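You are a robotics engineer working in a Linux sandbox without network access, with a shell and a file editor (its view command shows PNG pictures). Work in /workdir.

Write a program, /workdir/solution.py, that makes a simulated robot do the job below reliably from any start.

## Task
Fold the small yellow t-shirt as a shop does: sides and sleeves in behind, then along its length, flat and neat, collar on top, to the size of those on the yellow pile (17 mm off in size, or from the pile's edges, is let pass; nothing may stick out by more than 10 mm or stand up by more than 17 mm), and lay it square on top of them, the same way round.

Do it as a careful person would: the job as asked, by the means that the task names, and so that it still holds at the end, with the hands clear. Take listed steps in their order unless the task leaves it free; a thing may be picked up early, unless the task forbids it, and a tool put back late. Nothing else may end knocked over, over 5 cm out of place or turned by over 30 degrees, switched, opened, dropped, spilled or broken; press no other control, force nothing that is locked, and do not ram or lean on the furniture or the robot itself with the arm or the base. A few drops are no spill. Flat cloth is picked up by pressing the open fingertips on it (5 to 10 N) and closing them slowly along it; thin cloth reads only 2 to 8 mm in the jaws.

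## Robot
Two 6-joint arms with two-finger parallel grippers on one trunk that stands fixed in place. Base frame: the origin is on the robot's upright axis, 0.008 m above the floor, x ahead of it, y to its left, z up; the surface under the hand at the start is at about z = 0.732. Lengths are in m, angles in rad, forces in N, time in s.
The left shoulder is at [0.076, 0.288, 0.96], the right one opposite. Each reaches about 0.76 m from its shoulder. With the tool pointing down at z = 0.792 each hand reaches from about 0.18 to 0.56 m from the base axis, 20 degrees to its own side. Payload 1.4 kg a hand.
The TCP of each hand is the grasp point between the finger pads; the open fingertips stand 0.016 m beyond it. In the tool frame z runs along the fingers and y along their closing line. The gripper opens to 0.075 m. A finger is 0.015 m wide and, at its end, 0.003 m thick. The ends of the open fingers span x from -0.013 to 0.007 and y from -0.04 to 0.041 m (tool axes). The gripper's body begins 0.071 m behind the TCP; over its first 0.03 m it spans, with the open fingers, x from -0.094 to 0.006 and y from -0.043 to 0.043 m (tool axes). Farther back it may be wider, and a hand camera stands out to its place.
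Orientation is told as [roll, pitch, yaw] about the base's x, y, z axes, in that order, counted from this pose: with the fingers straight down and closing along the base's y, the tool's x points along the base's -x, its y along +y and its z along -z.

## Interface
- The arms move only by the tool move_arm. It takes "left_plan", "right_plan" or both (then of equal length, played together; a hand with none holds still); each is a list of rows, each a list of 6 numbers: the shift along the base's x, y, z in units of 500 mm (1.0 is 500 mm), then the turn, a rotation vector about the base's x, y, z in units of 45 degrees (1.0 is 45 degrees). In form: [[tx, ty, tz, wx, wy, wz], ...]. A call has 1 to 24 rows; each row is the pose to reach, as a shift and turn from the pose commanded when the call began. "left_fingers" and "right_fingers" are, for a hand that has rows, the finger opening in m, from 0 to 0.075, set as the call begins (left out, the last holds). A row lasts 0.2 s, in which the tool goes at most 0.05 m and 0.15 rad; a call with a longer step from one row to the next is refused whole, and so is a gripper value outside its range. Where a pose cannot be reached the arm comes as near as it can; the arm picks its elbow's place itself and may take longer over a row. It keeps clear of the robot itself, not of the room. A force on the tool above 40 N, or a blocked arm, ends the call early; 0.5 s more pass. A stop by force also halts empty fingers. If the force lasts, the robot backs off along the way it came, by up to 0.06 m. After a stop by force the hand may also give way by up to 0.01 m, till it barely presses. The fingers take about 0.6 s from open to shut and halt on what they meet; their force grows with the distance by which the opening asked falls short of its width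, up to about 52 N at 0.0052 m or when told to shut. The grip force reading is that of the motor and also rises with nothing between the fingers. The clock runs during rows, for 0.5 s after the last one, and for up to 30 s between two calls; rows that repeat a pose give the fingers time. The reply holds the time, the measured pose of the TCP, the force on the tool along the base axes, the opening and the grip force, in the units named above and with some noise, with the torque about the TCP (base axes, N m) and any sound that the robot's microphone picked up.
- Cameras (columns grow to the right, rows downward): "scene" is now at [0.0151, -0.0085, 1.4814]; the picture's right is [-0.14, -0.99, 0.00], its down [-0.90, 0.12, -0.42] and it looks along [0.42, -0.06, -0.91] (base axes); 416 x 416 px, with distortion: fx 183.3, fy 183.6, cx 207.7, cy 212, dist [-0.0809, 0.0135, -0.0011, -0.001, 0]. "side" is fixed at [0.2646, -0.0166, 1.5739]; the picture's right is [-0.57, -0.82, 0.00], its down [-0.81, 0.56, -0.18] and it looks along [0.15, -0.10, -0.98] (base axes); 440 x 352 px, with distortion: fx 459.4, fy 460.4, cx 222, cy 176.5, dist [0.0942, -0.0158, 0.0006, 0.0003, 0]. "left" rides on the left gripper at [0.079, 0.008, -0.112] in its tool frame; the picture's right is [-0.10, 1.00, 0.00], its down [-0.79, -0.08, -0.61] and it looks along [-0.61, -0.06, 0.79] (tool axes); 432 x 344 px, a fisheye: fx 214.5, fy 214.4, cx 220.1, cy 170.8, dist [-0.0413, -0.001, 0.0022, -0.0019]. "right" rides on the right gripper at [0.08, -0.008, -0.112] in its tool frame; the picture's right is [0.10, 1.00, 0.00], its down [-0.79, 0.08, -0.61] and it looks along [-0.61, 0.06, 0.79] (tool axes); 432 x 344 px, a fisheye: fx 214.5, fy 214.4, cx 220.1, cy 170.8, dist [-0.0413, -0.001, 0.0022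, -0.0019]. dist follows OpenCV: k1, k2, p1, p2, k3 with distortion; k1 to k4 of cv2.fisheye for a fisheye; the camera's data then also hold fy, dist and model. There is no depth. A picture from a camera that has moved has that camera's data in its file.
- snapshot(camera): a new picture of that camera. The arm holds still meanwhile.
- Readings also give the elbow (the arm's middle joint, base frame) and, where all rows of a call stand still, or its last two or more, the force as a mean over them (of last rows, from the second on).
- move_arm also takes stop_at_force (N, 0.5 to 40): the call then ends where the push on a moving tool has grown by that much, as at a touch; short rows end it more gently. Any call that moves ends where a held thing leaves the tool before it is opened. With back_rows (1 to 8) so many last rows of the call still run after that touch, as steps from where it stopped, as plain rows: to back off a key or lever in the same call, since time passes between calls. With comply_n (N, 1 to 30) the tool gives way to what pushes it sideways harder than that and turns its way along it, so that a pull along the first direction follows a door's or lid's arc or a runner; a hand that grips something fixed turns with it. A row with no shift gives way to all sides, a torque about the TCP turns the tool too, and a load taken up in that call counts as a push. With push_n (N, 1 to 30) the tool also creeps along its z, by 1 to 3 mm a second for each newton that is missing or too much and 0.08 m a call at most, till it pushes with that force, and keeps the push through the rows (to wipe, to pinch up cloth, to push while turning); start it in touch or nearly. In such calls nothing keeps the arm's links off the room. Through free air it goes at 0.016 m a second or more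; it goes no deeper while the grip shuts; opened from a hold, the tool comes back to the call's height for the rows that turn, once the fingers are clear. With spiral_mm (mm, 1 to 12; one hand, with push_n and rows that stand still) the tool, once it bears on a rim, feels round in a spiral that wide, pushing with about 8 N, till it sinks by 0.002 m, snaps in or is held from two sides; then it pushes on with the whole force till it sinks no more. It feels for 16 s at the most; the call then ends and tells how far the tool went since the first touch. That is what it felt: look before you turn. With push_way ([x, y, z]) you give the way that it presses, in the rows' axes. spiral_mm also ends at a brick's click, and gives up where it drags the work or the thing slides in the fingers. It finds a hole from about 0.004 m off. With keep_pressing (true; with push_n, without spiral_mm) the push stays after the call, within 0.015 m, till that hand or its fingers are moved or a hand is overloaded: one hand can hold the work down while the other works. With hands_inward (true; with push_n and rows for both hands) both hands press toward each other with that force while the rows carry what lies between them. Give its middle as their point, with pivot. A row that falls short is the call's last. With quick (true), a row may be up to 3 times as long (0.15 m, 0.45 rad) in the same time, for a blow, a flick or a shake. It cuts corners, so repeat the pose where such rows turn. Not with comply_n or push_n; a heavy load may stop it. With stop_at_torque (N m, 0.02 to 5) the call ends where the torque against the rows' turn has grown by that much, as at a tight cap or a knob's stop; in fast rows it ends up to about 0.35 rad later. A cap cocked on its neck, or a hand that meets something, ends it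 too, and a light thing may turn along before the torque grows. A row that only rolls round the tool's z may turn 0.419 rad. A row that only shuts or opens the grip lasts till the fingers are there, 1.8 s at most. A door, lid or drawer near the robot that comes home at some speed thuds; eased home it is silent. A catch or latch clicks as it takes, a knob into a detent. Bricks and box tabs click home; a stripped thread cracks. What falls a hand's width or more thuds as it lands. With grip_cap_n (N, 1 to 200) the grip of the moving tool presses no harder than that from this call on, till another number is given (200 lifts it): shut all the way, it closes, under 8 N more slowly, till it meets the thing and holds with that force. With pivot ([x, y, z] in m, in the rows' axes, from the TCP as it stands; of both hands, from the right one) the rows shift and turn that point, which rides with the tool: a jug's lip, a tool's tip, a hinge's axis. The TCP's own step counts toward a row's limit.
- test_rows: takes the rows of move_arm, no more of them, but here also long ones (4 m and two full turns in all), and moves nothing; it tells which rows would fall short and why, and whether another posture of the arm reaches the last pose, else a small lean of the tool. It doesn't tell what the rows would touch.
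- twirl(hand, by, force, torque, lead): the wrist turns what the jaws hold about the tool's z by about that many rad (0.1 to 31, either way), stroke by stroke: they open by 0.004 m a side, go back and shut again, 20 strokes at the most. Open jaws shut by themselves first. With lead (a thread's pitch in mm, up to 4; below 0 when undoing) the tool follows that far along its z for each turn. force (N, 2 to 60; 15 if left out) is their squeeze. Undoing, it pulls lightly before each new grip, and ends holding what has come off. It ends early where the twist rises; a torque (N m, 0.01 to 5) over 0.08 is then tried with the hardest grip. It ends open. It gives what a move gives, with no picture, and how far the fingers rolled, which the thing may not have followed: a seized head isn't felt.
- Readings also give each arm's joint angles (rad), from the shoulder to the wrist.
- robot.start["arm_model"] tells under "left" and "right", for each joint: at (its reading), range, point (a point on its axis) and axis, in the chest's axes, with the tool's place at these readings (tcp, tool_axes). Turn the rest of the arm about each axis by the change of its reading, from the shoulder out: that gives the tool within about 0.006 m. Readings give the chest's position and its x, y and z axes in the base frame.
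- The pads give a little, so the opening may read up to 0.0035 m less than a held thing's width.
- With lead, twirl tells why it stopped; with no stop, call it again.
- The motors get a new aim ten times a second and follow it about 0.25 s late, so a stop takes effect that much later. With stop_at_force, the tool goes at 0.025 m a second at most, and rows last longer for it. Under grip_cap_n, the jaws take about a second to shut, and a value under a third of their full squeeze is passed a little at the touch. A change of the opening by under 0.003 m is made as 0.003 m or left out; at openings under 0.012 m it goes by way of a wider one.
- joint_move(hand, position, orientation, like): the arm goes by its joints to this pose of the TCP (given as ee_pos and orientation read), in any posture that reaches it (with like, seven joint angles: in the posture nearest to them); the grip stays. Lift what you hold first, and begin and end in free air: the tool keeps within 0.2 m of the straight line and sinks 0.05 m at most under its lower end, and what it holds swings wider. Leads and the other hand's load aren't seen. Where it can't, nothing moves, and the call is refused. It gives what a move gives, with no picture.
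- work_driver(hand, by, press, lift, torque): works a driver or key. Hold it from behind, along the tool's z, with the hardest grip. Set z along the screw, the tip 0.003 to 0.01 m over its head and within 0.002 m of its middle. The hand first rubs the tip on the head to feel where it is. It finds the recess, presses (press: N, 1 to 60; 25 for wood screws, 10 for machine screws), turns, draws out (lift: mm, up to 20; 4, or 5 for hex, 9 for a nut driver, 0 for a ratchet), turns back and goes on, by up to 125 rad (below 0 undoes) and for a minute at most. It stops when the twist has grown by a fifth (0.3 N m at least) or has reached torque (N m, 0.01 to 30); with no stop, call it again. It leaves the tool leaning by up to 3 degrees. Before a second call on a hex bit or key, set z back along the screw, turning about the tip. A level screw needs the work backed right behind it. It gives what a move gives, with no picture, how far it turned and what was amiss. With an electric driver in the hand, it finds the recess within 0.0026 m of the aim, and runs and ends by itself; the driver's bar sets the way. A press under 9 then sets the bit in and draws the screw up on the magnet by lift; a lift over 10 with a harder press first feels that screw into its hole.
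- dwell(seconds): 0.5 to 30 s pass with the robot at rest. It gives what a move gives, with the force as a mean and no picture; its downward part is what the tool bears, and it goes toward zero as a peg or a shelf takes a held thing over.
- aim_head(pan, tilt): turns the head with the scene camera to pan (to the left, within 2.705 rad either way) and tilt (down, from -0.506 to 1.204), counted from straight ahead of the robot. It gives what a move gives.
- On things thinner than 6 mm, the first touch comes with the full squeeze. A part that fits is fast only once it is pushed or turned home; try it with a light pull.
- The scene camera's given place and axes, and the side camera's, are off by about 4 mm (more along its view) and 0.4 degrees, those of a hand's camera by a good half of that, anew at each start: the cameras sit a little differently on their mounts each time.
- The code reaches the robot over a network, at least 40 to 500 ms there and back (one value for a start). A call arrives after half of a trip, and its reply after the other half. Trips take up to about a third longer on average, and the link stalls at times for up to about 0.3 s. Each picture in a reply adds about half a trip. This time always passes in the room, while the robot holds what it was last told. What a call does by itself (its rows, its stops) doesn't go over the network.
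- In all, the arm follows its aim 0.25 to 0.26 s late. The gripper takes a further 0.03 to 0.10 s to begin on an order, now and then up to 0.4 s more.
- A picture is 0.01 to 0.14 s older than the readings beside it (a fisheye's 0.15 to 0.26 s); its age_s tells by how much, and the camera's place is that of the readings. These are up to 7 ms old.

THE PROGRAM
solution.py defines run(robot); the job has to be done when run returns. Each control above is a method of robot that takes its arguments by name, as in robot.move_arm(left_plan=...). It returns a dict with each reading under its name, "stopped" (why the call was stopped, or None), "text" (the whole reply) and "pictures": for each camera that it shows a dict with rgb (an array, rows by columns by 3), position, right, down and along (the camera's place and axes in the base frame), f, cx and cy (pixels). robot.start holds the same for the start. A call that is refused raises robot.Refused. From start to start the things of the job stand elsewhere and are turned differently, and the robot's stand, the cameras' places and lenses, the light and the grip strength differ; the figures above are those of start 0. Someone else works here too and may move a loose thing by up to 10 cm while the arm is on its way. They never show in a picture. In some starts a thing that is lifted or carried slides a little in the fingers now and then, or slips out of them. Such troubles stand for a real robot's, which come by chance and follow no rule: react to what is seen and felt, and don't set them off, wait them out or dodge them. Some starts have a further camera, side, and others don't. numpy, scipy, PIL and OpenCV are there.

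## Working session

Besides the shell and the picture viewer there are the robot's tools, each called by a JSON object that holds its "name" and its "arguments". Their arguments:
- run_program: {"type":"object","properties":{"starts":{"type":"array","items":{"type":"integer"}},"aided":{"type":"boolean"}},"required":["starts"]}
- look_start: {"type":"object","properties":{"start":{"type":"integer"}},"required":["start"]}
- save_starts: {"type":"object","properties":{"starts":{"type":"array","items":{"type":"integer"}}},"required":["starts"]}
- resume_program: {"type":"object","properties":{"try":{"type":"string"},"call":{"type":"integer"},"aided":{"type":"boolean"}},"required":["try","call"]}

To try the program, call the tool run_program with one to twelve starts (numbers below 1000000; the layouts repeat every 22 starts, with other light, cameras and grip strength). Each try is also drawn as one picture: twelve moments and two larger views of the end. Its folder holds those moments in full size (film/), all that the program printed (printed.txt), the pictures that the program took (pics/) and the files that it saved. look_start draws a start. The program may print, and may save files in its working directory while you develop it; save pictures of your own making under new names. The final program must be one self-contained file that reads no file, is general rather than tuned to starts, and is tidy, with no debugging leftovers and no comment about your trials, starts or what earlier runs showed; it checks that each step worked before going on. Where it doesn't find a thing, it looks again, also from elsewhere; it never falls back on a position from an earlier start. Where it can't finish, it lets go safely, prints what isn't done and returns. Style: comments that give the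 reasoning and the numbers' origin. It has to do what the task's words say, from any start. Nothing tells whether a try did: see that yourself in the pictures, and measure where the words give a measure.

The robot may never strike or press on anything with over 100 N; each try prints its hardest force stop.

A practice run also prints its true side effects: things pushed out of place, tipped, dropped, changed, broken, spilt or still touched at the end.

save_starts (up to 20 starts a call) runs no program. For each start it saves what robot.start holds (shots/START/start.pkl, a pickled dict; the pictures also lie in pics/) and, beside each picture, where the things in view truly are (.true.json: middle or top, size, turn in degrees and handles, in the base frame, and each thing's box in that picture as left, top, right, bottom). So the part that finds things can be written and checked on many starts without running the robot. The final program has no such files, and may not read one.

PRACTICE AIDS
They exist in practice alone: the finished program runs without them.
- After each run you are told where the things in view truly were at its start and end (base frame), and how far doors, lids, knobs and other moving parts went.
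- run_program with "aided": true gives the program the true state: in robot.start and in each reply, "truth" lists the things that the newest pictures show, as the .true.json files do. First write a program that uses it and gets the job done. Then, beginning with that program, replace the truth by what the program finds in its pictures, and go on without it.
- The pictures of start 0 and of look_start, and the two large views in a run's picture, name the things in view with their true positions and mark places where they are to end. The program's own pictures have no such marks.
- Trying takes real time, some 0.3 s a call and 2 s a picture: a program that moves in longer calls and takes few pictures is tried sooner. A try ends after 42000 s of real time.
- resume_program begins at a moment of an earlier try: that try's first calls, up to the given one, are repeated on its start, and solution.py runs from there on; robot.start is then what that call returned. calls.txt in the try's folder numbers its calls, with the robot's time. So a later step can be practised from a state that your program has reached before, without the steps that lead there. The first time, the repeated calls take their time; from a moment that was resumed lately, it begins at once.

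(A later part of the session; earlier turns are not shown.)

```bash
cd /workdir && wc -l src/*.py && cat src/g_place.py
```

```text
  152 src/a_geom.py
  320 src/b_vision.py
  174 src/c_rig.py
  143 src/d_cal.py
  187 src/e_hand.py
  266 src/f_fold.py
  279 src/g_place.py
 1521 total


# ---------------------------------------------------------------------------
# Laying the folded shirt on the pile
# ---------------------------------------------------------------------------

# Only the right hand reaches the pile, and a shirt that hangs from one hand comes unfolded. So the hand takes
# the right corner of the fold, which holds all layers, and draws the packet up over the pile's far left corner.
PACKET = FOLDED * [1.02, 1.04]
PRINT_HEIGHT = 0.025    # the packet's thickness at its print
DIAGONAL = 0.73         # from the held corner to the packet's centre of weight, counted from its u axis
# Drawn by a corner, the packet follows like a trailer whose axle lies on that diagonal,
# this far behind the packet's middle and behind the fingers.
AXLE, DRAWBAR = 0.1, 0.21
# Straight along the diagonal it would hook over the pile's corner like a cap, and take the top shirt along.
SLANT = 0.35
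CORNER_OPENING = 0.055
# The jaws close along the diagonal. They lean so that one fingertip meets the table as the other meets the packet.
CORNER_HEADING, CORNER_LEAN = -0.8, 0.25
CORNER_GIVE = np.array([0.2, 0.75, 0.1])        # at this pinch only the pitch may be far off
INWARD = np.array([-np.sin(CORNER_HEADING), np.cos(CORNER_HEADING)])
# The upper half, with the print, creeps toward the fingers and to their right, ahead of the packet's outline.
CREEP = np.array([0.007, 0.003])
TOLERANCE = 0.017       # from the task


def find_print(view, guess, span=0.07):
    """The print on the shirt's front: a frame at its round emblem, with u pointing away from the words under it."""
    grid = np.stack(np.meshgrid(*[0.0015 * np.arange(-100, 101)] * 2, indexing="ij"), -1)
    ink, radius = view.classes(guess.at(grid[..., 0], grid[..., 1])) < 1, np.linalg.norm(grid, axis=-1)
    # The emblem is a disc of 32 mm radius with bare cloth round it; the words lie 45 to 70 mm from its middle.
    disc, rim = radius[69:-69, 69:-69] < 0.033, abs(radius[69:-69, 69:-69] - 0.041) < 0.005
    score = cv2.filter2D(np.float32(ink), -1, disc / disc.sum() - 1.5 * rim / rim.sum()) * (radius < span)
    if score.max() < 0.25:
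        return None
    middle, spots = grid.reshape(-1, 2)[score.argmax()], grid[ink]
    for _ in range(2):
        middle = spots[np.linalg.norm(spots - middle, axis=1) < 0.04].mean(0)
    away = np.sum(middle - spots[abs(np.linalg.norm(spots - middle, axis=1) - 0.056) < 0.013], axis=0)
    return guess.moved(*middle, np.arctan2(away[1], away[0]))


def triangulate_print(views, guess):
    """Where the emblem is, by these pictures' lines of sight (the first one's if they don't meet), or None."""
    rows, sums = [0.2 * UP[None]], [0.2 * guess.origin[2:]]     # the guessed height counts a little too
    for view in views:
        emblem = find_print(view, guess)
        if emblem:
            sight = unit(emblem.origin - view.pose[0])
            rows.append(np.eye(3) - np.outer(sight, sight))
            sums.append(rows[-1] @ emblem.origin)
    if len(rows) == 1:
        return None
    rows, sums = np.vstack(rows), np.concatenate(sums)
    point = np.linalg.lstsq(rows, sums, rcond=None)[0]
    NOTE("tri", len(rows) // 3, np.linalg.norm(rows @ point - sums) * 1e3, (point[2] - guess.origin[2]) * 1e3)
    return point if np.linalg.norm(rows @ point - sums) < 0.007 else triangulate_print(views[:1], guess)


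def measure_packet(view, guess):
    """The packet as seen from above, in a frame at its middle, with its length and its emblem's place."""
    emblem = find_print(view, guess.moved(0, 0, w=PRINT_HEIGHT))
    if emblem is None:
        raise Trouble("the folded shirt does not show its front")
    if np.cos(emblem.yaw - guess.yaw) < 0:
        guess = guess.moved(0.0, 0.0, np.pi)
    packet = Piece(view, search(view, PACKET, guess, 0.012, 0.06), -LENGTH / 2, LENGTH / 2, 0.02)
    if min(len(packet.near), len(packet.far)) < 8:
        raise Trouble("the folded shirt's ends can't be made out")
    near, far = np.median(packet.near[:, 0]), np.sort(packet.far[:, 0])[-2]
    packet = Piece(view, packet.frame.moved((near + far) / 2, 0.0), (near - far) / 2, (far - near) / 2, 0.02)
    packet.length, packet.emblem = far - near, packet.frame.local(emblem.origin)[:2]
    NOTE("packet", packet.length * 1e3, packet.widths * 1e3, guess.local(packet.frame.origin)[:2] * 1e3, np.degrees(wrap(packet.frame.yaw - guess.yaw)), "em", packet.emblem * 1e3)
    return packet


def locate_packet(view, guess, span):
    frame, share = fit_outline(view, PACKET, search(view, PACKET, guess, 0.012, span), 0.012, (5, 4))
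    NOTE("located", share * 100, guess.local(frame.origin)[:2] * 1e3, np.degrees(wrap(frame.yaw - guess.yaw)))
    if share < 0.3:
        raise Trouble("the folded shirt can't be made out")
    return frame, view


def starting_place(rig, view):
    """Where the packet is drawn from: 4 cm off the pile, at as little slant as reach and free table allow."""
    def check(slant):
        spot = rig.pile.moved(0.0, 0.0, DIAGONAL).moved(AXLE, 0.0, slant).at(0.2, 0.0)
        place = Frame(*spot[:2], rig.cal.table, rig.pile.yaw + slant)
        if (min(distance(hand, spot) for hand in HANDS) > SLIDE_REACH - 0.012
                or beyond(place.at(*outline_points(1.23 * PACKET)[0].T)) > 0.004):
            raise Trouble("there is no room beside the pile")
        return place

    beyond = overhang_gauge(view, rig.cal.table)
    return first_plan(check, np.append(np.arange(SLANT, 1.1, 0.05), 0.0))


def plan_slide(rig, start, goal):
    """One hand presses on the packet's middle and takes it to the goal, or part of the way there."""
    def plan(option):
        turn, end, hand = option
        way = [Frame(*(start.origin + s * (end - start.origin)), start.yaw + s * turn) for s in np.linspace(0, 1, 12)]
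        if min(pile_distance(rig, frame, PACKET) for frame in way[1:]) < min(0.012, pile_distance(rig, start, PACKET)):
            raise Trouble("the pile is in the way")
        far = max(way[0], way[-1], key=lambda frame: distance(hand, frame.origin))
        if distance(hand, far.origin) > SLIDE_REACH:
            raise Trouble("the folded shirt is out of reach")
        # Far out, the hand has to slant along the arm, and to press on the near side of the middle.
        heading = bearing(hand, far.origin) - far.yaw
        u, v = min(0.0, PRESS_REACH + 0.01 - distance(hand, far.origin)) * np.array([np.cos(heading), np.sin(heading)])
        if abs(turn) > 0.6:     # a wide turn needs the wrist's roll in both directions
            heading = bearing(hand, (start.origin + end) / 2) - start.yaw - turn / 2
        return plan_shove(rig, start, way[-1], {hand: (u, v, heading, 0.0)})

    turn = wrap(goal.yaw - start.yaw)
    aside = goal.origin + 0.1 * rig.pile.axes[:, 1]     # from here the way to the goal is free of the pile
    ends = [goal.origin] + [start.origin + share * (aside - start.origin) for share in (1.0, 0.7, 0.5, 0.3, 0.0)]
    return first_plan(plan, [(turn * part, end, hand) for part in (1.0, 0.5) for end in ends for hand in HANDS[::-1]])


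def bring_beside_pile(rig, frame):
    """Turn and slide the packet to its starting place, and measure both it and the pile afresh."""
    for _ in range(2 * TRIES):
        TAG("turn", frame.moved(-0.22, 0))
        frame, view = look_for(rig, frame.origin, lambda view, span: locate_packet(view, frame, span))
        goal = starting_place(rig, view)
        NOTE("goal", np.degrees(goal.yaw - rig.pile.yaw), goal.local(frame.origin)[:2] * 1e3, np.degrees(wrap(frame.yaw - goal.yaw)), pile_distance(rig, frame, PACKET) * 1e3)
        if (np.linalg.norm(frame.origin - goal.origin) < 0.03 and abs(wrap(frame.yaw - goal.yaw)) < 0.12
                and pile_distance(rig, frame, PACKET) > 0.018):
            TAG("pile2", rig.pile.moved(-0.22, 0))
            find_pile(rig)
            TAG("packet", frame.moved(-0.22, 0))
            packet = measure_packet(look_from_above(rig, frame), frame)
            if np.cos(packet.frame.yaw - goal.yaw) > 0.9:       # the outline alone doesn't tell collar from fold
                return packet
            frame = packet.frame
        else:
            frame = shove(rig, view, plan_slide(rig, frame, goal))
    raise Trouble("the folded shirt could not be brought beside the pile")


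def corner_pose(rig, corner, height, give=LOOSE):
    """The right hand's pose at the origin of a frame that is turned like the packet."""
    angles = corner.yaw + CORNER_HEADING, 0.0, CORNER_LEAN
    return {"right": rig.ease("right", corner.at(0.0, 0.0, height), angles, give)}


def draw_onto_pile(rig, corner, grip, emblem):
    """Draw the held packet home, steering by its print. grip and emblem are places (u, v) on the packet.

    Returns the corner's last frame, and whether the packet has arrived.
    """
    def place(hitch, turn):
        return track.moved(*hitch, turn - DIAGONAL)

    def drawbar(turn):
        return np.array([np.cos(turn), np.sin(turn)])

    # In the track's frame the packet comes in along +u; hitch is the fingers' place and home their goal.
    track = rig.pile.moved(0.0, 0.0, DIAGONAL)
    home, target = (track.local(rig.pile.at(*spot))[:2] for spot in (grip, emblem))
    hitch, turn = track.local(corner.origin)[:2], wrap(corner.yaw - rig.pile.yaw)
    axle = hitch - home + DRAWBAR * (drawbar(turn) - drawbar(0.0))
    if np.linalg.norm(axle) > 0.13:
        # Up over the pile's edge, and straight for the axle's goal until the print lies on top.
        start, turn = hitch, np.arctan2(axle[1], axle[0])
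        hitch = home + DRAWBAR * drawbar(0.0) + (0.115 - DRAWBAR) * drawbar(turn)
        path = [corner_pose(rig, place(start + share * (hitch - start), turn), height)
                for share, height in ((0.1, 0.024), (0.3, 0.04), (0.8, 0.04), (1.0, 0.02))]
    else:
        path = [corner_pose(rig, place(hitch, turn), 0.02)]
    for _ in range(2 * TRIES):
        if not carry(rig, path, step=0.017):
            return place(track.local(rig.tip("right")[0])[:2], turn), False
        guess = place(hitch, turn).moved(*(emblem - grip), w=PRINT_HEIGHT)
        seen = triangulate_print([rig.look("right"), rig.look()], guess)
        # Unseen, the print is taken to follow the fingers; the pinch has gathered 15 mm of the cloth between them.
        middle = (track.local(guess.origin) - [0.015, 0, 0] if seen is None else track.local(seen))[:2] - target
        askew = np.arcsin(np.clip((middle[1] - hitch[1] + home[1]) / (target[0] - home[0]), -0.9, 0.9))
        along, aside = middle + CREEP + AXLE * (drawbar(askew) - drawbar(0.0))
        NOTE("at", np.array([along, aside]) * 1e3, np.degrees(askew))
        if along < 0.004 and abs(askew) < 0.025:
            break
        # The axle is led to its line 15 mm before the goal; the rest of the way goes to swinging the packet square.
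        step = np.clip(along - 0.012 if along > 0.02 else along, 0.0, 0.028)
        turn = np.clip(np.arctan2(aside, max(along - 0.015, 0.035)), -0.8, 0.8) * (along > 0.02)
        swung = hitch + DRAWBAR * (drawbar(askew) - drawbar(turn)) - 0.3 * step * drawbar(turn)
        hitch = swung - 0.7 * step * drawbar(turn)
        path = [corner_pose(rig, place(spot, turn), 0.02) for spot in (swung, hitch)]
    return place(hitch, turn), True


def lay_on_pile(rig, frame):
    packet = None
    rig.face(rig.pile.at(0.1, 0.2))
    for _ in range(TRIES):
        if packet is None:
            packet = bring_beside_pile(rig, frame)
            # The outer fingertip comes down 6 mm beyond the corner, which is rounded by 3 percent.
            grip = (-0.97 * np.array([packet.length, packet.widths[0]]) / 2
                    + INWARD * (CORNER_OPENING / 2 * np.cos(CORNER_LEAN) - 0.006))
            corner = packet.frame.moved(*grip)
        poses = [corner_pose(rig, corner, *step) for step in ((0.09, LOOSE), (0.016, CORNER_GIVE), (0.03, LOOSE))]
        # Under 2.5 mm, the jaws hold only the upper half.
        if pinch(rig, rig.look(), *poses, CORNER_OPENING, 0.0025) is not None:
            TAG("drag", rig.pile.moved(-0.22, 0))
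            corner, arrived = draw_onto_pile(rig, corner, grip, packet.emblem)
            if arrived:
                release(rig, lambda way, up: corner_pose(rig, corner.moved(*(-way * INWARD)), 0.02 + up), 0.03, 0.03)
            let_go(rig, ["right"])
            if arrived or np.linalg.norm(rig.pile.local(corner.origin)[:2] - grip) < 0.02:
                return
        frame = Frame(*corner.at(*-grip)[:2], rig.cal.table, corner.yaw)
        if np.linalg.norm(rig.pile.local(frame.origin)[:2]) > 0.19:     # still on the table: begin again
            packet = None
        else:
            emblem = find_print(look_from_above(rig, corner), corner.moved(*(packet.emblem - grip), w=0.015))
            if emblem:
                corner = Frame(*emblem.origin[:2], rig.pile.origin[2], corner.yaw).moved(*(grip - packet.emblem))
    raise Trouble("the folded shirt could not be held by its corner")


def pat_flat(rig):
    """Press once on each corner: the pinches and the fold's ends leave puffs there of up to 6 mm."""
    def pose(spot, height, give):
        return {"right": rig.ease("right", rig.pile.at(*spot, height), (rig.pile.yaw, 0.0, 0.0), give)}

    # With the jaws 5 cm apart, the outer fingertip comes down 2 cm in from the side.
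    for spot in ((-0.082, -0.043), (0.082, -0.043), (0.082, 0.043), (-0.082, 0.043)):
        over, down = pose(spot, 0.08, LOOSE), pose(spot, 0.018, LEVEL)
        rig.travel(over, fingers=0.05)
        if not rig.go(down):
            rig.stay(down, 4, **SHOVE)
        rise(rig, over)
    rig.park()


def inspect(rig):
    """Measure the shirt on the pile against the task's tolerance, and say how it lies."""
    TAG("laid", rig.pile.moved(-0.22, 0))
    packet = measure_packet(look_from_above(rig, rig.pile), rig.pile)
    size, wanted = np.array([packet.length, packet.widths.mean()]), np.ptp(FOLDED, axis=0)
    corners = np.array([[1, 1], [1, -1], [-1, -1], [-1, 1]]) / 2
    off = abs(rig.pile.local(packet.frame.at(*(corners * size).T))[:, :2] - corners * wanted).max()
    print(f"The shirt measures {1e3 * size[1]:.0f} x {1e3 * size[0]:.0f} mm, those of the pile "
          f"{1e3 * wanted[1]:.0f} x {1e3 * wanted[0]:.0f} mm; its edges are within {1e3 * off:.0f} mm of theirs.")
    if max(off, *abs(size - wanted)) > TOLERANCE:
        raise Trouble("its size or its place is farther off than is let pass")


# ---------------------------------------------------------------------------
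# The job
# ---------------------------------------------------------------------------

def run(robot):
    rig = Rig(robot)
    to_do = ["folding the sides in", "folding along the length", "laying the shirt square on the pile"]
    try:
        rig.park()
        shirt = calibrate(rig)
        find_pile(rig)
        for side in (-1, 1):
            shirt = fold_side(rig, shirt, side)
        to_do.pop(0)
        packet = fold_length(rig, shirt)
        to_do.pop(0)
        lay_on_pile(rig, packet)
        TAG("pat", rig.pile)
        pat_flat(rig)
        inspect(rig)
        print("Done.")
    except Exception as why:        # whatever has gone wrong, the hands must not be left on the cloth
        NOTE("FAIL", TRACE())
        print(f"Not done: {', '.join(to_do)} ({why}).")
        try:
            let_go(rig, HANDS)
        except (Trouble, robot.Refused) as why:
            print(f"The hands could not be taken clear ({why}).")
```

```bash
cd /workdir && cat src/e_hand.py && cat dev/mk.sh dev/final.sh dev/v.py dev/snag.py
```

```text
# ---------------------------------------------------------------------------
# Handling cloth
# ---------------------------------------------------------------------------

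TRIES = 6
PRESS = {"push_n": 5, "push_way": [0, 0, -1]}       # with the joints' friction that makes 7 to 10 N
SHOVE = {"push_n": 4, "push_way": [0, 0, -1]}
SWIFT = {"step": 0.14, "spin": 0.42, "quick": True}     # one row for each pose of a path
# Under friction the soft joints trail their command, and two slanted hands slip toward each other, by this much.
SHOVE_LAG, SHOVE_SPREAD = 0.008, 0.009
# From a shoulder: how far the arm is still bent enough to press, how far it carries cloth, and how far out
# the middle of a folded shirt may lie if the fingers press on its near side.
PRESS_REACH, CARRY_REACH, SLIDE_REACH = 0.63, 0.675, 0.72


def holding(rig, hands, least=0.0008):
    """Two layers of this cloth read 1.5 mm in the jaws, empty jaws 0."""
    return all(rig.gap(hand) > least for hand in hands)


def rise(rig, goals):
    """Lift the hands after a press. That has lowered their command, to about 8 mm under what they bore on."""
    def note_height(under):
        for hand in goals:
            tcp, axes = rig.asked[hand]
            rig.asked[hand] = np.append(tcp[:2], rig.reading(hand)[0][2] - under), axes

    note_height(0.008)
    rig.go(goals, step=0.015)
    note_height(0.0)


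def approach(rig, view, over, opening):
    """Bring the hands over the cloth; False if things no longer lie as in the picture that was planned on."""
    rig.travel(over, fingers=opening)
    if disturbed(view, rig.look(), rig.cal.table):
        print("Something has been moved; looking again.")
        rig.park()
        return False
    return True


def pinch(rig, view, over, down, lifted, opening, least=0.0013):
    """Press the open fingertips on the cloth, close them and lift it a little.

    Returns the heights at which the hands bore on it; None, with the arms parked, if they got no hold.
    """
    if not approach(rig, view, over, opening):
        return None
    rig.go(down)
    rig.stay(down, 5, **PRESS)
    rig.stay(down, 3, fingers=0.0, **PRESS)
    heights = np.array([rig.tip(hand)[0][2] - rig.cal.table for hand in down])
    NOTE("gap", *[rig.gap(h) * 1e3 for h in down], heights * 1e3)
    if holding(rig, down, least):
        rise(rig, lifted)
        if holding(rig, down, least):
            return heights
    print("A pinch missed; looking again.")
    rig.stay(down, fingers=opening)
    rise(rig, over)
    rig.park()
    return None


def carry(rig, path, **options):
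    """Follow a path with cloth in the jaws; False if it was stopped or the cloth has slipped out."""
    stopped = rig.follow(path, **options)
    if stopped or not holding(rig, path[0]):
        print("Carrying the cloth failed:", stopped or "the jaws are empty")
        return False
    return True


def release(rig, poses, way, opening=0.022):
    """Pinched cloth stands up as a pleat, so the fingers open only a little and wipe it flat, out over its edge.

    poses(way, up) gives the hands' poses so far along that wipe and so far above it.
    """
    path = first_plan(lambda way: [poses(way, 0.0), poses(way, 0.03)], np.linspace(way, 0.0, 4))
    rig.stay(path[0], fingers=opening)
    rig.follow(path, step=0.012)


def raised(rig, hands):
    """The hands' poses 7 cm straight above where they are."""
    goals = {}
    for hand in hands:
        tip, axes = rig.tip(hand)
        yaw, lean, dip = Rotation.from_matrix(axes @ DOWN).as_euler("ZXY")
        goals[hand] = rig.ease(hand, tip + 0.07 * UP, (yaw, -dip, lean), FREE)
    return goals


def let_go(rig, hands):
    """Open the jaws where they are, which is never more than a hand's width up, and park the arms."""
    rig.stay(hands, 2, fingers=0.04)
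    rig.go(raised(rig, hands))
    rig.park()


def pile_distance(rig, frame, outline):
    return box_distance(rig.pile.local(frame.at(*outline_points(outline, 0.02)[0].T))[:, :2], [0.105, 0.09]).min()


def overhang_gauge(view, table):
    """A function that tells how far points lie beyond what this picture shows of the table and the cloth on it."""
    grid = Frame(0, -1.0, table, 0).at(0.005 * np.arange(220)[:, None], 0.005 * np.arange(360))
    seen = view.classes(grid)
    cloth = cv2.morphologyEx(np.uint8(seen == 1), cv2.MORPH_CLOSE, np.ones((15, 15)))      # with its print
    unknown = np.uint8(seen == 0) & (1 - cv2.dilate(cloth, np.ones((5, 5))))
    beyond = 0.005 * cv2.distanceTransform(unknown, cv2.DIST_L2, 3)
    return lambda points: View.sample(beyond, points[:, 1::-1] / 0.005 + [200, 0], 1.0).max()


def plan_shove(rig, start, goal, spots):
    """Steps (frame, poses) that slide cloth to a goal under fingertips at spots {hand: (u, v, heading, pitch)}."""
    def poses(frame, height, give, spread=0.0):
        return {hand: rig.ease(hand, frame.at(u, v + SIDE[hand] * spread * pitch, height),
                               (frame.yaw + heading, pitch, 0.0), give)
                for hand, (u, v, heading, pitch) in spots.items()}

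    shift, turn = (goal.origin - start.origin) * [1, 1, 0], goal.yaw - start.yaw
    shift, count = shift + SHOVE_LAG * unit(shift), 6 + int(abs(turn) / 0.12)
    frames = [Frame(*(start.origin + s * shift), start.yaw + s * turn) for s in np.linspace(0, 1, count)]
    # The last step is tried first, since it is the likeliest to be out of reach.
    steps = [(frame, poses(frame, 0.015, EXACT, SHOVE_SPREAD * (frame is not frames[0]))) for frame in frames[::-1]]
    steps = [(start, poses(start, 0.08, LOOSE))] + steps[::-1]
    rig.rehearse([step[1] for step in steps])
    return steps


def shove(rig, view, steps):
    """Cloth grips the fingertips and itself better than the table, so under a light press it slides as one piece.

    Returns the frame that the hands have got it to.
    """
    frames, (over, down, *path) = zip(*steps)
    if not approach(rig, view, over, OPEN):
        return frames[0]
    stopped = rig.go(down) or rig.stay(down, 7, **SHOVE) or rig.follow(path, step=0.015, rest=1, **SHOVE)
    if stopped:
        print("Sliding the shirt ended early:", stopped)
    reached = rig.progress([over, down] + path)
    rise(rig, raised(rig, down))
    rig.park()
    return frames[reached]


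def bring_within_reach(rig, view, shirt, outline, reach, overhang):
    """Slide the shirt with both hands, no farther than needed, to where reach(frame) raises no Trouble.

    Returns its new frame, or None if the shirt can stay. overhang is how far it may leave the bare table.
    """
    def plan(place):
        if pile_distance(rig, place, outline) < 0.02:
            raise Trouble("the pile is in the way")
        for u, v in ((0.0, 0.0), (0.015, 0.01), (0.015, -0.01)):        # a shove may fall short by so much
            reach(place.moved(u, v))
        ways = [unit(shirt.local(place.at(0.22, 0.0))[:2] - [0.22, 0.0]), (-1.0, 0.0)]
        return first_plan(lambda spots: plan_shove(rig, shirt, place, spots),
                          [stance(middle, *way) for way in ways for middle in (0.22, 0.19, 0.25, 0.16)])

    def stance(middle, du, dv):
        # Cloth wrinkles where it is pushed or left to trail far, so the hands stand abreast, ahead of its middle.
        # They lean in from the sides, so that they fit next to each other. No fingertip may be beyond the hem:
        # on the bare table it would jam.
        return {hand: (max(0.075, middle + 0.06 * du + 0.11 * side * dv),
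                       outline[0, 1] * (0.3 * dv + 0.7 * side * abs(du)), -side * np.pi / 2, 0.65)
                for hand, side in SIDE.items()}

    def cost(place):
        points = place.at(*rim.T)
        return np.linalg.norm(points - shirt.at(*rim.T), axis=1).max() + 3 * max(0.0, beyond(points) - overhang)

    try:
        reach(shirt)
        return None
    except Trouble:
        rim, beyond = outline_points(outline, 0.03)[0], overhang_gauge(view, rig.cal.table)
    places = [shirt.moved(u, v, turn) for u in np.arange(-0.24, 0.11, 0.01) for v in np.arange(-0.24, 0.25, 0.02)
              for turn in (0.0, -shirt.yaw / 2, -shirt.yaw)]
    steps = first_plan(plan, sorted(places, key=cost))
    NOTE("shove", shirt.local(steps[-1][0].origin)[:2] * 1e3, np.degrees(steps[-1][0].yaw - shirt.yaw), steps[-1][0].origin[:2] * 1e3)
    return shove(rig, view, steps)
#!/bin/bash
cd /workdir; cat src/[a-y]_*.py dev/hooks.py "$@" > solution.py; python3 -c "import solution"
#!/bin/bash
cd /workdir; cat src/[a-y]_*.py | grep -vE '^\s*(NOTE|TAG)\(' > solution.py; grep -nE 'NOTE|TAG|HEM\(|TRACE|open\(' solution.py; python3 -c "import solution"; python3 -m pyflakes solution.py 2>/dev/null; wc solution.py; awk 'length>120{print FILENAME": "FNR": "length}' solution.py
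VAR={}
def run(robot):
    rig=resume(robot); rig.pile=P=saved_frame('047','t_laid').moved(0.22,0); TAG('pat',P)
    def pose(u,v,h,p,w,give): return {"right": rig.ease("right", P.at(u,v,w), (P.yaw+h, p, 0.0), give)}
    rig.asked['right']=rig.cal.command('right',*pose(0.082,0.043,0,0,0.08,LOOSE)['right'])
    def top(): return ([t for t in robot.snapshot(camera='right')['truth'] if 'own_corners' in t][0]['top_z']-P.origin[2])*1e3
    for u,v,h,p,o in PATS:
        over,down=pose(u,v,h,p,0.07,LOOSE),pose(u,v,h,p,0.018,LEVEL)
        rig.travel(over,fingers=o); rig.go(down); rig.stay(down,4,**SHOVE); z=P.local(rig.tip('right')[0])[2]; rise(rig,over); t=top(); NOTE('pat',u*1e3,v*1e3,h,p,o*1e3,'z',z*1e3,'top',t)
        if t>55:
            for name,f in (('shut',lambda:rig.stay(over,4,fingers=0.0)),('open',lambda:rig.stay(over,4,fingers=OPEN)),('pitch+',lambda:rig.go(pose(u,v,h,0.7,0.07,LOOSE))),('back',lambda:rig.follow([pose(u,v,h,0.3,0.035,LOOSE),pose(u-0.05,v,h,0.3,0.04,LOOSE),pose(u-0.05,v,h,0.3,0.08,LOOSE)]))):
                f(); t=top(); NOTE(name,t)
                if t<55: break
            return
```

```bash
cd /workdir && cat src/a_geom.py src/c_rig.py dev/hooks.py
```

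```text
"""Fold the yellow t-shirt as a shop does and lay it square on the yellow pile.

The shirt lies face down with its collar away from the robot. The program
1. calibrates its cameras and arms on the flat shirt, and measures the pile;
2. folds each side in, with its sleeve, by carrying that cuff across the back;
3. lays the shoulders back onto the hem with both hands, which brings the front and the collar up;
4. turns the folded shirt (the "packet") the pile's way round and draws it up onto the pile;
5. measures the result from above.
Each step is checked in a picture or by the jaws' opening, and is repeated if it failed.
Lengths are in metres and angles in radians.
"""
import cv2
import numpy as np
from scipy.ndimage import map_coordinates
from scipy.optimize import minimize
from scipy.spatial.transform import Rotation


class Trouble(Exception):
    """A step failed in a way that the program cannot put right."""


# ---------------------------------------------------------------------------
# Geometry and the arms' kinematics
# ---------------------------------------------------------------------------

HANDS = ("left", "right")
SIDE = {"left": 1.0, "right": -1.0}
OTHER = {"left": "right", "right": "left"}
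UP = np.array([0.0, 0.0, 1.0])
DOWN = np.diag([-1.0, 1.0, -1.0])       # the tool's axes at orientation [0, 0, 0]
TIP = np.array([0.001, 0.0, 0.016])     # between the fingers' pointed ends, in tool axes

# Lengths and ranges are those of arm_model, written for the six moving joints:
# swing, shoulder, elbow, wrist pitch, wrist yaw, roll.
UPPER_ARM, FOREARM, WRIST = 0.264, np.array([0.245, 0.0, 0.06]), 0.074
HAND = np.array([0.1663, 0.0, -0.044])
FLANGE = np.array([[0.0, 0.0, 1.0], [0.0, 1.0, 0.0], [-1.0, 0.0, 0.0]])
JOINT_LOW = np.array([-2.5, -1.536, 0.035, -1.536, -1.536, -2.059])
JOINT_HIGH = np.array([2.5, 2.059, 3.054, 1.536, 1.536, 2.059])


def rot_x(a):
    c, s = np.cos(a), np.sin(a)
    return np.array([[1, 0, 0], [0, c, -s], [0, s, c]])


def rot_y(a):
    c, s = np.cos(a), np.sin(a)
    return np.array([[c, 0, s], [0, 1, 0], [-s, 0, c]])


def rot_z(a):
    c, s = np.cos(a), np.sin(a)
    return np.array([[c, -s, 0], [s, c, 0], [0, 0, 1]])


def rot(vector):
    return cv2.Rodrigues(np.asarray(vector, float))[0]


def rot_vector(matrix):
    return Rotation.from_matrix(matrix).as_rotvec()


def unit(v):
    return v / np.linalg.norm(v, axis=-1, keepdims=True).clip(1e-12)


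def wrap(angle):
    return (angle + np.pi) % (2 * np.pi) - np.pi


def box_distance(points, half):
    """Distance from a box of these half sizes round the origin; below 0 inside it."""
    beyond = abs(points) - half
    return np.linalg.norm(beyond.clip(0), axis=-1) + beyond.max(-1).clip(max=0)


def best_fit(misfit, x, outlier=np.inf, rounds=5):
    """Gauss-Newton least squares in which misfits beyond outlier count for little."""
    x = np.array(x, float)
    for _ in range(rounds):
        r = misfit(x)
        slope = np.stack([(misfit(x + step) - r) / 1e-6 for step in 1e-6 * np.eye(len(x))], 1)
        weight = 1 / np.sqrt(1 + (r / outlier) ** 2)
        x = x - np.linalg.lstsq(slope * weight[:, None], r * weight, rcond=1e-6)[0]
    return x, misfit(x)


def shoulder(hand):
    return np.array([0.06, 0.3 * SIDE[hand], 0.96])


def bearing(hand, point):
    x, y, _ = point - shoulder(hand)
    return np.arctan2(y, x)


def distance(hand, point):
    return np.linalg.norm((point - shoulder(hand))[:2])


def by_nearness(point):
    return HANDS if point[1] > 0 else HANDS[::-1]


def forward(hand, q):
    """The arm's joints (shoulder, elbow, wrist pitch, wrist centre), TCP and tool axes."""
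    swing = rot_z(q[0])
    upper = swing @ rot_y(q[1])
    fore = upper @ rot_y(q[2] - np.pi / 2)
    wrist = fore @ rot_y(q[3])
    flange = wrist @ rot_z(q[4]) @ rot_x(q[5])
    joints = shoulder(hand) + np.cumsum(
        [0.02 * swing[:, 0], UPPER_ARM * upper[:, 2], fore @ FOREARM, WRIST * wrist[:, 0]], axis=0)
    return joints, joints[3] + flange @ HAND, flange @ FLANGE


def inverse(hand, tcp, axes):
    """Joint angles for a TCP pose, and the margins (rad) to the arm's limits; below 0: out of reach."""
    flange = axes @ FLANGE.T
    centre = tcp - flange @ HAND - shoulder(hand)
    swing = np.arctan2(centre[1], centre[0])
    m = rot_z(-swing) @ flange
    pitch = np.arctan2(-m[2, 0], m[0, 0])
    out = np.hypot(centre[0], centre[1]) - 0.02 - WRIST * np.cos(pitch)
    up = centre[2] + WRIST * np.sin(pitch)
    fore, span = np.hypot(FOREARM[0], FOREARM[2]), np.hypot(out, up)
    bend = np.arccos(np.clip((span**2 - UPPER_ARM**2 - fore**2) / (2 * UPPER_ARM * fore), -1, 1))
    lift = np.arctan2(out, up) - np.arctan2(fore * np.sin(bend), UPPER_ARM + fore * np.cos(bend))
    elbow = bend + np.arctan2(FOREARM[2], FOREARM[0])
    q = np.array([swing, lift, elbow, pitch - lift - elbow + np.pi / 2,
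                  np.arcsin(np.clip(m[1, 0], -1, 1)), np.arctan2(-m[1, 2], m[1, 1])])
    # A centimetre short of the stretched arm counts like 0.1 rad short of a stop.
    return q, np.concatenate([q - JOINT_LOW, JOINT_HIGH - q, [10 * (UPPER_ARM + fore - span)]])


class Frame:
    """A thing's place on the table: u runs toward its collar, v to the left of that, w up."""

    def __init__(self, x, y, z, yaw):
        self.origin, self.yaw, self.axes = np.array([x, y, z], float), yaw, rot_z(yaw)

    def at(self, u, v, w=0.0):
        return self.origin + np.stack(np.broadcast_arrays(u, v, w), -1) @ self.axes.T

    def local(self, points):
        return (points - self.origin) @ self.axes

    def moved(self, u, v, turn=0.0, w=0.0):
        return Frame(*self.at(u, v, w), self.yaw + turn)


# ---------------------------------------------------------------------------
# Moving the arms
# ---------------------------------------------------------------------------

OPEN = 0.075
# Swung out to the sides, the arms hide neither the shirt nor the pile from the head.
PARK = {"left": np.array([1.15, 0.15, 1.65, 1.3, 0.0, 0.0]), "right": np.array([-1.45, 0.15, 1.65, 1.3, 0.0, 0.0])}
# The robot refuses poses that bring a hand near the beam that carries its arms. Fitted to test_rows'
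# answers, to 5 mm: the beam's middle and half sizes, and the hand as balls (tool x, y, z, radius)
# for the camera, the motor, the two finger roots and the two fingertips.
BEAM_MIDDLE, BEAM_HALF = np.array([0.0, 0.0, 0.824]), np.array([0.147, 0.424, 0.033])
HAND_BALLS = np.array([[0.085, 0.0, -0.12, 0.03], [-0.08, 0.0, -0.072, 0.06],
                       [-0.005, 0.028, -0.061, 0.033], [-0.005, -0.028, -0.061, 0.033],
                       [-0.004, 0.016, -0.006, 0.031], [-0.004, -0.016, -0.006, 0.031]])


def aim(yaw, pitch=0.0, lean=0.0):
    """Tool axes with the camera behind and the jaws closing across the heading yaw.

    pitch swings the fingers from straight down toward that heading, lean toward its left.
    """
    return rot_z(yaw) @ rot_x(lean) @ rot_y(-pitch) @ DOWN


class Rig:
    """The robot, moved by true fingertip poses (position, tool axes)."""

    def __init__(self, robot):
        self.robot, self.reply, self.cal = robot, robot.start, Calibration()
        self.asked, self.pile, self.facing = {}, None, None
        self.resync()

    def reading(self, hand):
        turn = Rotation.from_euler("xyz", self.reply[hand + "_orientation"]).as_matrix()
        return np.array(self.reply[hand + "_ee_pos"], float), turn @ DOWN

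    def gap(self, hand):
        return self.reply[hand + "_finger_gap"]

    def resync(self, hands=HANDS):
        """Rows count from the commanded pose, which stops and pushing change; at rest in free air it is the reading."""
        self.asked.update({hand: self.reading(hand) for hand in hands})

    def tip(self, hand):
        tcp, axes = self.cal.true_pose(hand, *self.reading(hand))
        return tcp + axes @ TIP, axes

    def look(self, camera="scene"):
        view = View(self.robot.snapshot(camera=camera)["pictures"][camera])
        view.pose = self.cal.camera_pose(camera, view, self.reading(camera) if camera in HANDS else None)
        return view

    def face(self, point):
        """Turn the head to a point; the head is 0.74 m above the table."""
        self.facing, tilt = point, np.arctan2(0.74, np.hypot(point[0], point[1]))
        self.reply = self.robot.aim_head(pan=float(np.arctan2(point[1], point[0])), tilt=float(min(tilt, 1.2)))

    def rows(self, hand, poses):
        (tcp, axes), turn, rows = self.asked[hand], np.zeros(3), []
        for p, a in poses:
            # Past half a turn, the rotation vector has to go on growing instead of jumping to the short way round.
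            short = rot_vector(a @ axes.T)
            turn = min((short, short - 2 * np.pi * unit(short)), key=lambda v: np.linalg.norm(v - turn))
            rows.append(np.append((p - tcp) / 0.5, turn / (np.pi / 4)).tolist())
        return rows

    def rehearse(self, path):
        """Have the robot check a list of {hand: pose}; it also knows about its trunk and the other arm."""
        call = {}
        for hand in path[0]:
            poses = [self.cal.command(hand, *path[k][hand]) for k in np.linspace(0, len(path) - 1, 18).astype(int)]
            way = np.linspace(inverse(hand, *self.asked[hand])[0], inverse(hand, *poses[0])[0], 8)[1:-1]
            call[hand + "_plan"] = self.rows(hand, [forward(hand, q)[1:] for q in way] + poses)
        answer = self.robot.test_rows(**call)["text"]
        if "short by" in answer:
            NOTE("rehearsal", answer[:100])
            raise Trouble(answer)

    def play(self, paths, fingers=None, **options):
        """Run lists of commanded TCP poses, 24 rows to a call. Returns why it stopped, or None."""
        count = max(map(len, paths.values()))
        for first in range(0, count, 24):
            call = dict(options)
            for hand, path in paths.items():
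                call[hand + "_plan"] = self.rows(hand, (path + path[-1:] * (count - len(path)))[first:first + 24])
                if fingers is not None and first == 0:
                    call[hand + "_fingers"] = float(fingers)
            self.reply = self.robot.move_arm(**call)
            self.asked.update({hand: path[:first + 24][-1] for hand, path in paths.items()})
            # A row that falls short also ends the call, but is told under a name of its own.
            short = [f"{key}: {value}" for key, value in self.reply.items()
                     if key != "text" and isinstance(value, str) and "short by" in value]
            if self.reply["stopped"] or short:
                self.resync(paths)
                return self.reply["stopped"] or short[0]
        return None

    def follow(self, path, step=0.02, spin=0.14, fingers=None, rest=0, **options):
        """Lead the fingertips through a list of {hand: pose}, at most step metres and spin radians to a row."""
        corners = {hand: [self.asked[hand]] + [self.cal.command(hand, *poses[hand]) for poses in path]
                   for hand in path[0]}
        rows = {hand: [] for hand in corners}
        for k in range(len(path)):
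            legs = {hand: (c[k + 1][0] - c[k][0], rot_vector(c[k + 1][1] @ c[k][1].T)) for hand, c in corners.items()}
            count = 1 + int(max(max(np.linalg.norm(shift) / step, np.linalg.norm(turn) / spin)
                                for shift, turn in legs.values()))
            for hand, (shift, turn) in legs.items():
                tcp, axes = corners[hand][k]
                rows[hand] += [(tcp + s * shift, rot(s * turn) @ axes) for s in np.arange(1, count + 1) / count]
        return self.play({hand: r + r[-1:] * rest for hand, r in rows.items()}, fingers, **options)

    def go(self, goals, **options):
        return self.follow([goals], **options)

    def stay(self, hands, rows=1, fingers=None, **options):
        return self.play({hand: [self.asked[hand]] * rows for hand in hands}, fingers, **options)

    def progress(self, path):
        """The index of the {hand: pose} that the hands are nearest to."""
        def miss(hand, tip, axes):
            return np.linalg.norm(tip - self.tip(hand)[0]) + 0.1 * np.linalg.norm(axes - self.tip(hand)[1])

        return int(np.argmin([sum(miss(hand, *pose) for hand, pose in poses.items()) for poses in path]))

    def room(self, hand, tip, axes, clear=0.015):
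        """How far a pose is from the joints' limits, the beam, the table and the pile; all above 0 if it will do."""
        tcp, asked = self.cal.command(hand, tip, axes)
        beam = box_distance(tcp + HAND_BALLS[:, :3] @ asked.T - BEAM_MIDDLE, BEAM_HALF) - HAND_BALLS[:, 3]
        # Of the hand's bulk only the camera comes low.
        camera = tip + axes @ (HAND_BALLS[0, :3] - TIP)
        low = camera[2] - self.cal.table
        if self.pile:
            low = min(low, box_distance(self.pile.local(camera) + 0.05 * UP, [0.12, 0.1, 0.05]))
        return np.concatenate([inverse(hand, tcp, asked)[1] - 0.1, 10 * (beam - 0.005),
                               [10 * (low - HAND_BALLS[0, 3] - clear)]])

    def ease(self, hand, tip, angles, give, clear=0.015):
        """The pose nearest to aim(*angles) that the arm can take; each angle may be off by its give."""
        def axes(x):
            return aim(*(angles + x * give))

        def room(x):
            return self.room(hand, tip, axes(x), clear)

        x = np.zeros(3)
        if room(x).min() < 0 and distance(hand, tip) < 0.78:
            x = minimize(lambda x: x @ x, x, method="SLSQP", bounds=[(-1, 1)] * 3,
                         constraints={"type": "ineq", "fun": room}, options={"maxiter": 25}).x
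        if room(x).min() < -0.005:
            raise Trouble(f"the {hand} hand can't reach {tip.round(2)}")
        return tip, axes(x)

    def swing(self, goals, fingers=None):
        """Go through free air to these joint angles, evenly in all joints, so that no limit is met on the way."""
        starts = {hand: inverse(hand, *self.asked[hand])[0] for hand in goals}
        for count in range(1, 80):
            paths = {hand: [forward(hand, q)[1:] for q in np.linspace(starts[hand], goal, count + 1)]
                     for hand, goal in goals.items()}
            if all(np.linalg.norm(b[0] - a[0]) < 0.045 and np.linalg.norm(rot_vector(b[1] @ a[1].T)) < 0.14
                   for path in paths.values() for a, b in zip(path, path[1:])):
                break
        stopped = self.play({hand: path[1:] + path[-1:] for hand, path in paths.items()}, fingers)
        if stopped:
            raise Trouble("an arm was stopped on its way: " + stopped)

    def travel(self, goals, fingers=None):
        self.swing({hand: inverse(hand, *self.cal.command(hand, *pose))[0] for hand, pose in goals.items()}, fingers)

    def park(self, hands=HANDS):
        away = [hand for hand in hands if np.linalg.norm(self.asked[hand][0] - forward(hand, PARK[hand])[1]) > 0.02]
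        if away:
            self.swing({hand: PARK[hand] for hand in away})

# ---- development hooks ----
import os, time, pickle
START=int(os.getcwd().split('start')[-1].split('_')[0]) if 'start' in os.getcwd() else -1
T0=time.time()
def LOG(*a):
    with open('log.txt','a') as f: print(*a,file=f)
np.set_printoptions(suppress=True,linewidth=200)
CTX={'frame':None,'tag':'','n':0,'calls':0}
_play=Rig.play
def play(s,paths,fingers=None,**o):
    r=_play(s,paths,fingers,**o)
    F=CTX['frame']
    ex={k:v for k,v in s.reply.items() if isinstance(v,str) and k not in('text','stopped','stops so far')}
    if ex: LOG('   EXTRA',ex)
    if F is not None:
        for h in paths:
            p,R=s.reading(h)
            LOG(f"{CTX['tag']:8s} t={s.reply['t']:.1f} rt={time.time()-T0:.0f} {h[0]} tip={(F.local(s.tip(h)[0])*1e3).round(1)} lag={((p-s.asked[h][0])*1e3).round(1)} {np.degrees(rot_vector(R@s.asked[h][1].T)).round(1)} F={s.reply[h+'_ft_force']} gap={s.gap(h)*1e3:.1f} gf={s.reply[h+'_finger_force']} m={inverse(h,p,R)[1].min():.2f} {r or ''}")
    return r
Rig.play=play
def look(s,camera='scene'):
    r=s.robot.snapshot(camera=camera); view=View(r['pictures'][camera])
    view.pose=s.cal.camera_pose(camera,view,s.reading(camera) if camera in HANDS else None) if camera!='side' else view.told
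    F=CTX['frame']; CTX['truth']=[t for t in r.get('truth') or [] if 'own_corners' in t]
    if F is not None:
        CTX['n']+=1
        pickle.dump(dict(pic=r['pictures'][camera],pose=view.pose,frame=(*F.origin,F.yaw),truth=r.get('truth'),tips={h:s.tip(h) for h in HANDS}),open(f"v{CTX['n']:02d}_{camera}_{CTX['tag']}.pkl",'wb'))
        if r.get('truth') and camera=='scene':
            for t in r['truth']:
                if 'own_corners' in t: LOG('   truth',(F.local(np.array(t['own_corners']+[t['neck']]))*1e3).round().astype(int).tolist(),'top',round((t['top_z']-F.origin[2])*1e3))
    return view
Rig.look=look
def tag(t): CTX['tag']=t
def save_state(rig,name,**kw):
    os.makedirs('/workdir/state',exist_ok=True)
    pickle.dump(dict(errors=rig.cal.errors,table=rig.cal.table,asked=rig.asked,t=rig.reply['t'],**kw),open(name+'.state','wb')); LOG('STATE',name,rig.reply['t'])
_calibrate=calibrate
def calibrate(rig):
    fn=f'/workdir/state/cal_{START}.pkl'; CTX['rig']=rig
    if os.path.exists(fn):
        d=pickle.load(open(fn,'rb')); rig.cal.errors,rig.cal.table=d['errors'],d['table']; F=Frame(*d['F']); rig.face(F.at(0.23,0)+[0,-0.1,0])
    else:
        F=_calibrate(rig); LOG('cal',F.origin,F.yaw,rig.reply['t'],time.time()-T0)
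        pickle.dump(dict(errors=rig.cal.errors,table=rig.cal.table,F=(*F.origin,F.yaw)),open(fn,'wb'))
    TAG('pile',F)
    return F
import glob,traceback
def fmt(x):
    if isinstance(x,np.ndarray): return '['+' '.join(str(int(round(v))) if np.isfinite(v) else 'nan' for v in x.ravel())+']'
    if isinstance(x,(float,np.floating)): return '%.1f'%x if abs(x)<30 else '%.0f'%x
    return str(x)
def NOTE(*a): LOG('RES',*map(fmt,a))
def TAG(t,F=None):
    CTX['tag']=t
    if F is not None: CTX['frame']=F
_print=print
def print(*a,**k):
    if 'file' not in k: LOG('RES SAY',*a)
    else: _print(*a,**k)
def saved_frame(run,pat,k=-1): return Frame(*pickle.load(open(sorted(glob.glob(f'/workdir/runs/{run}_start{START}/v*{pat}.pkl'))[k],'rb'))['frame'])
def resume(robot):
    rig=Rig(robot); d=pickle.load(open(f'/workdir/state/cal_{START}.pkl','rb')); rig.cal.errors,rig.cal.table=d['errors'],d['table']; return rig
main=run
def TRACE(): return traceback.format_exc().splitlines()[-1][:150]+' | '+' '.join(l.split(',')[-1].strip()[3:]+':'+l.split(',')[1][6:] for l in traceback.format_exc().splitlines() if l.startswith('  File'))
def after(rig): TAG('laid'); rig.look()
def run(robot):
    globals().update(globals().get('VAR',{}).get(START,{}))
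    try: main(robot); after(CTX['rig'])
    except Exception as e: LOG('RES FAIL CRASH',TRACE())
def HEM(F): return F.local(np.array(CTX['truth'][0]['own_corners'][:2]))[:,0]*1e3 if CTX['truth'] else ''
def CORN(F): return F.local(np.array(CTX['truth'][0]['corners']))*1e3 if CTX['truth'] else ''
```

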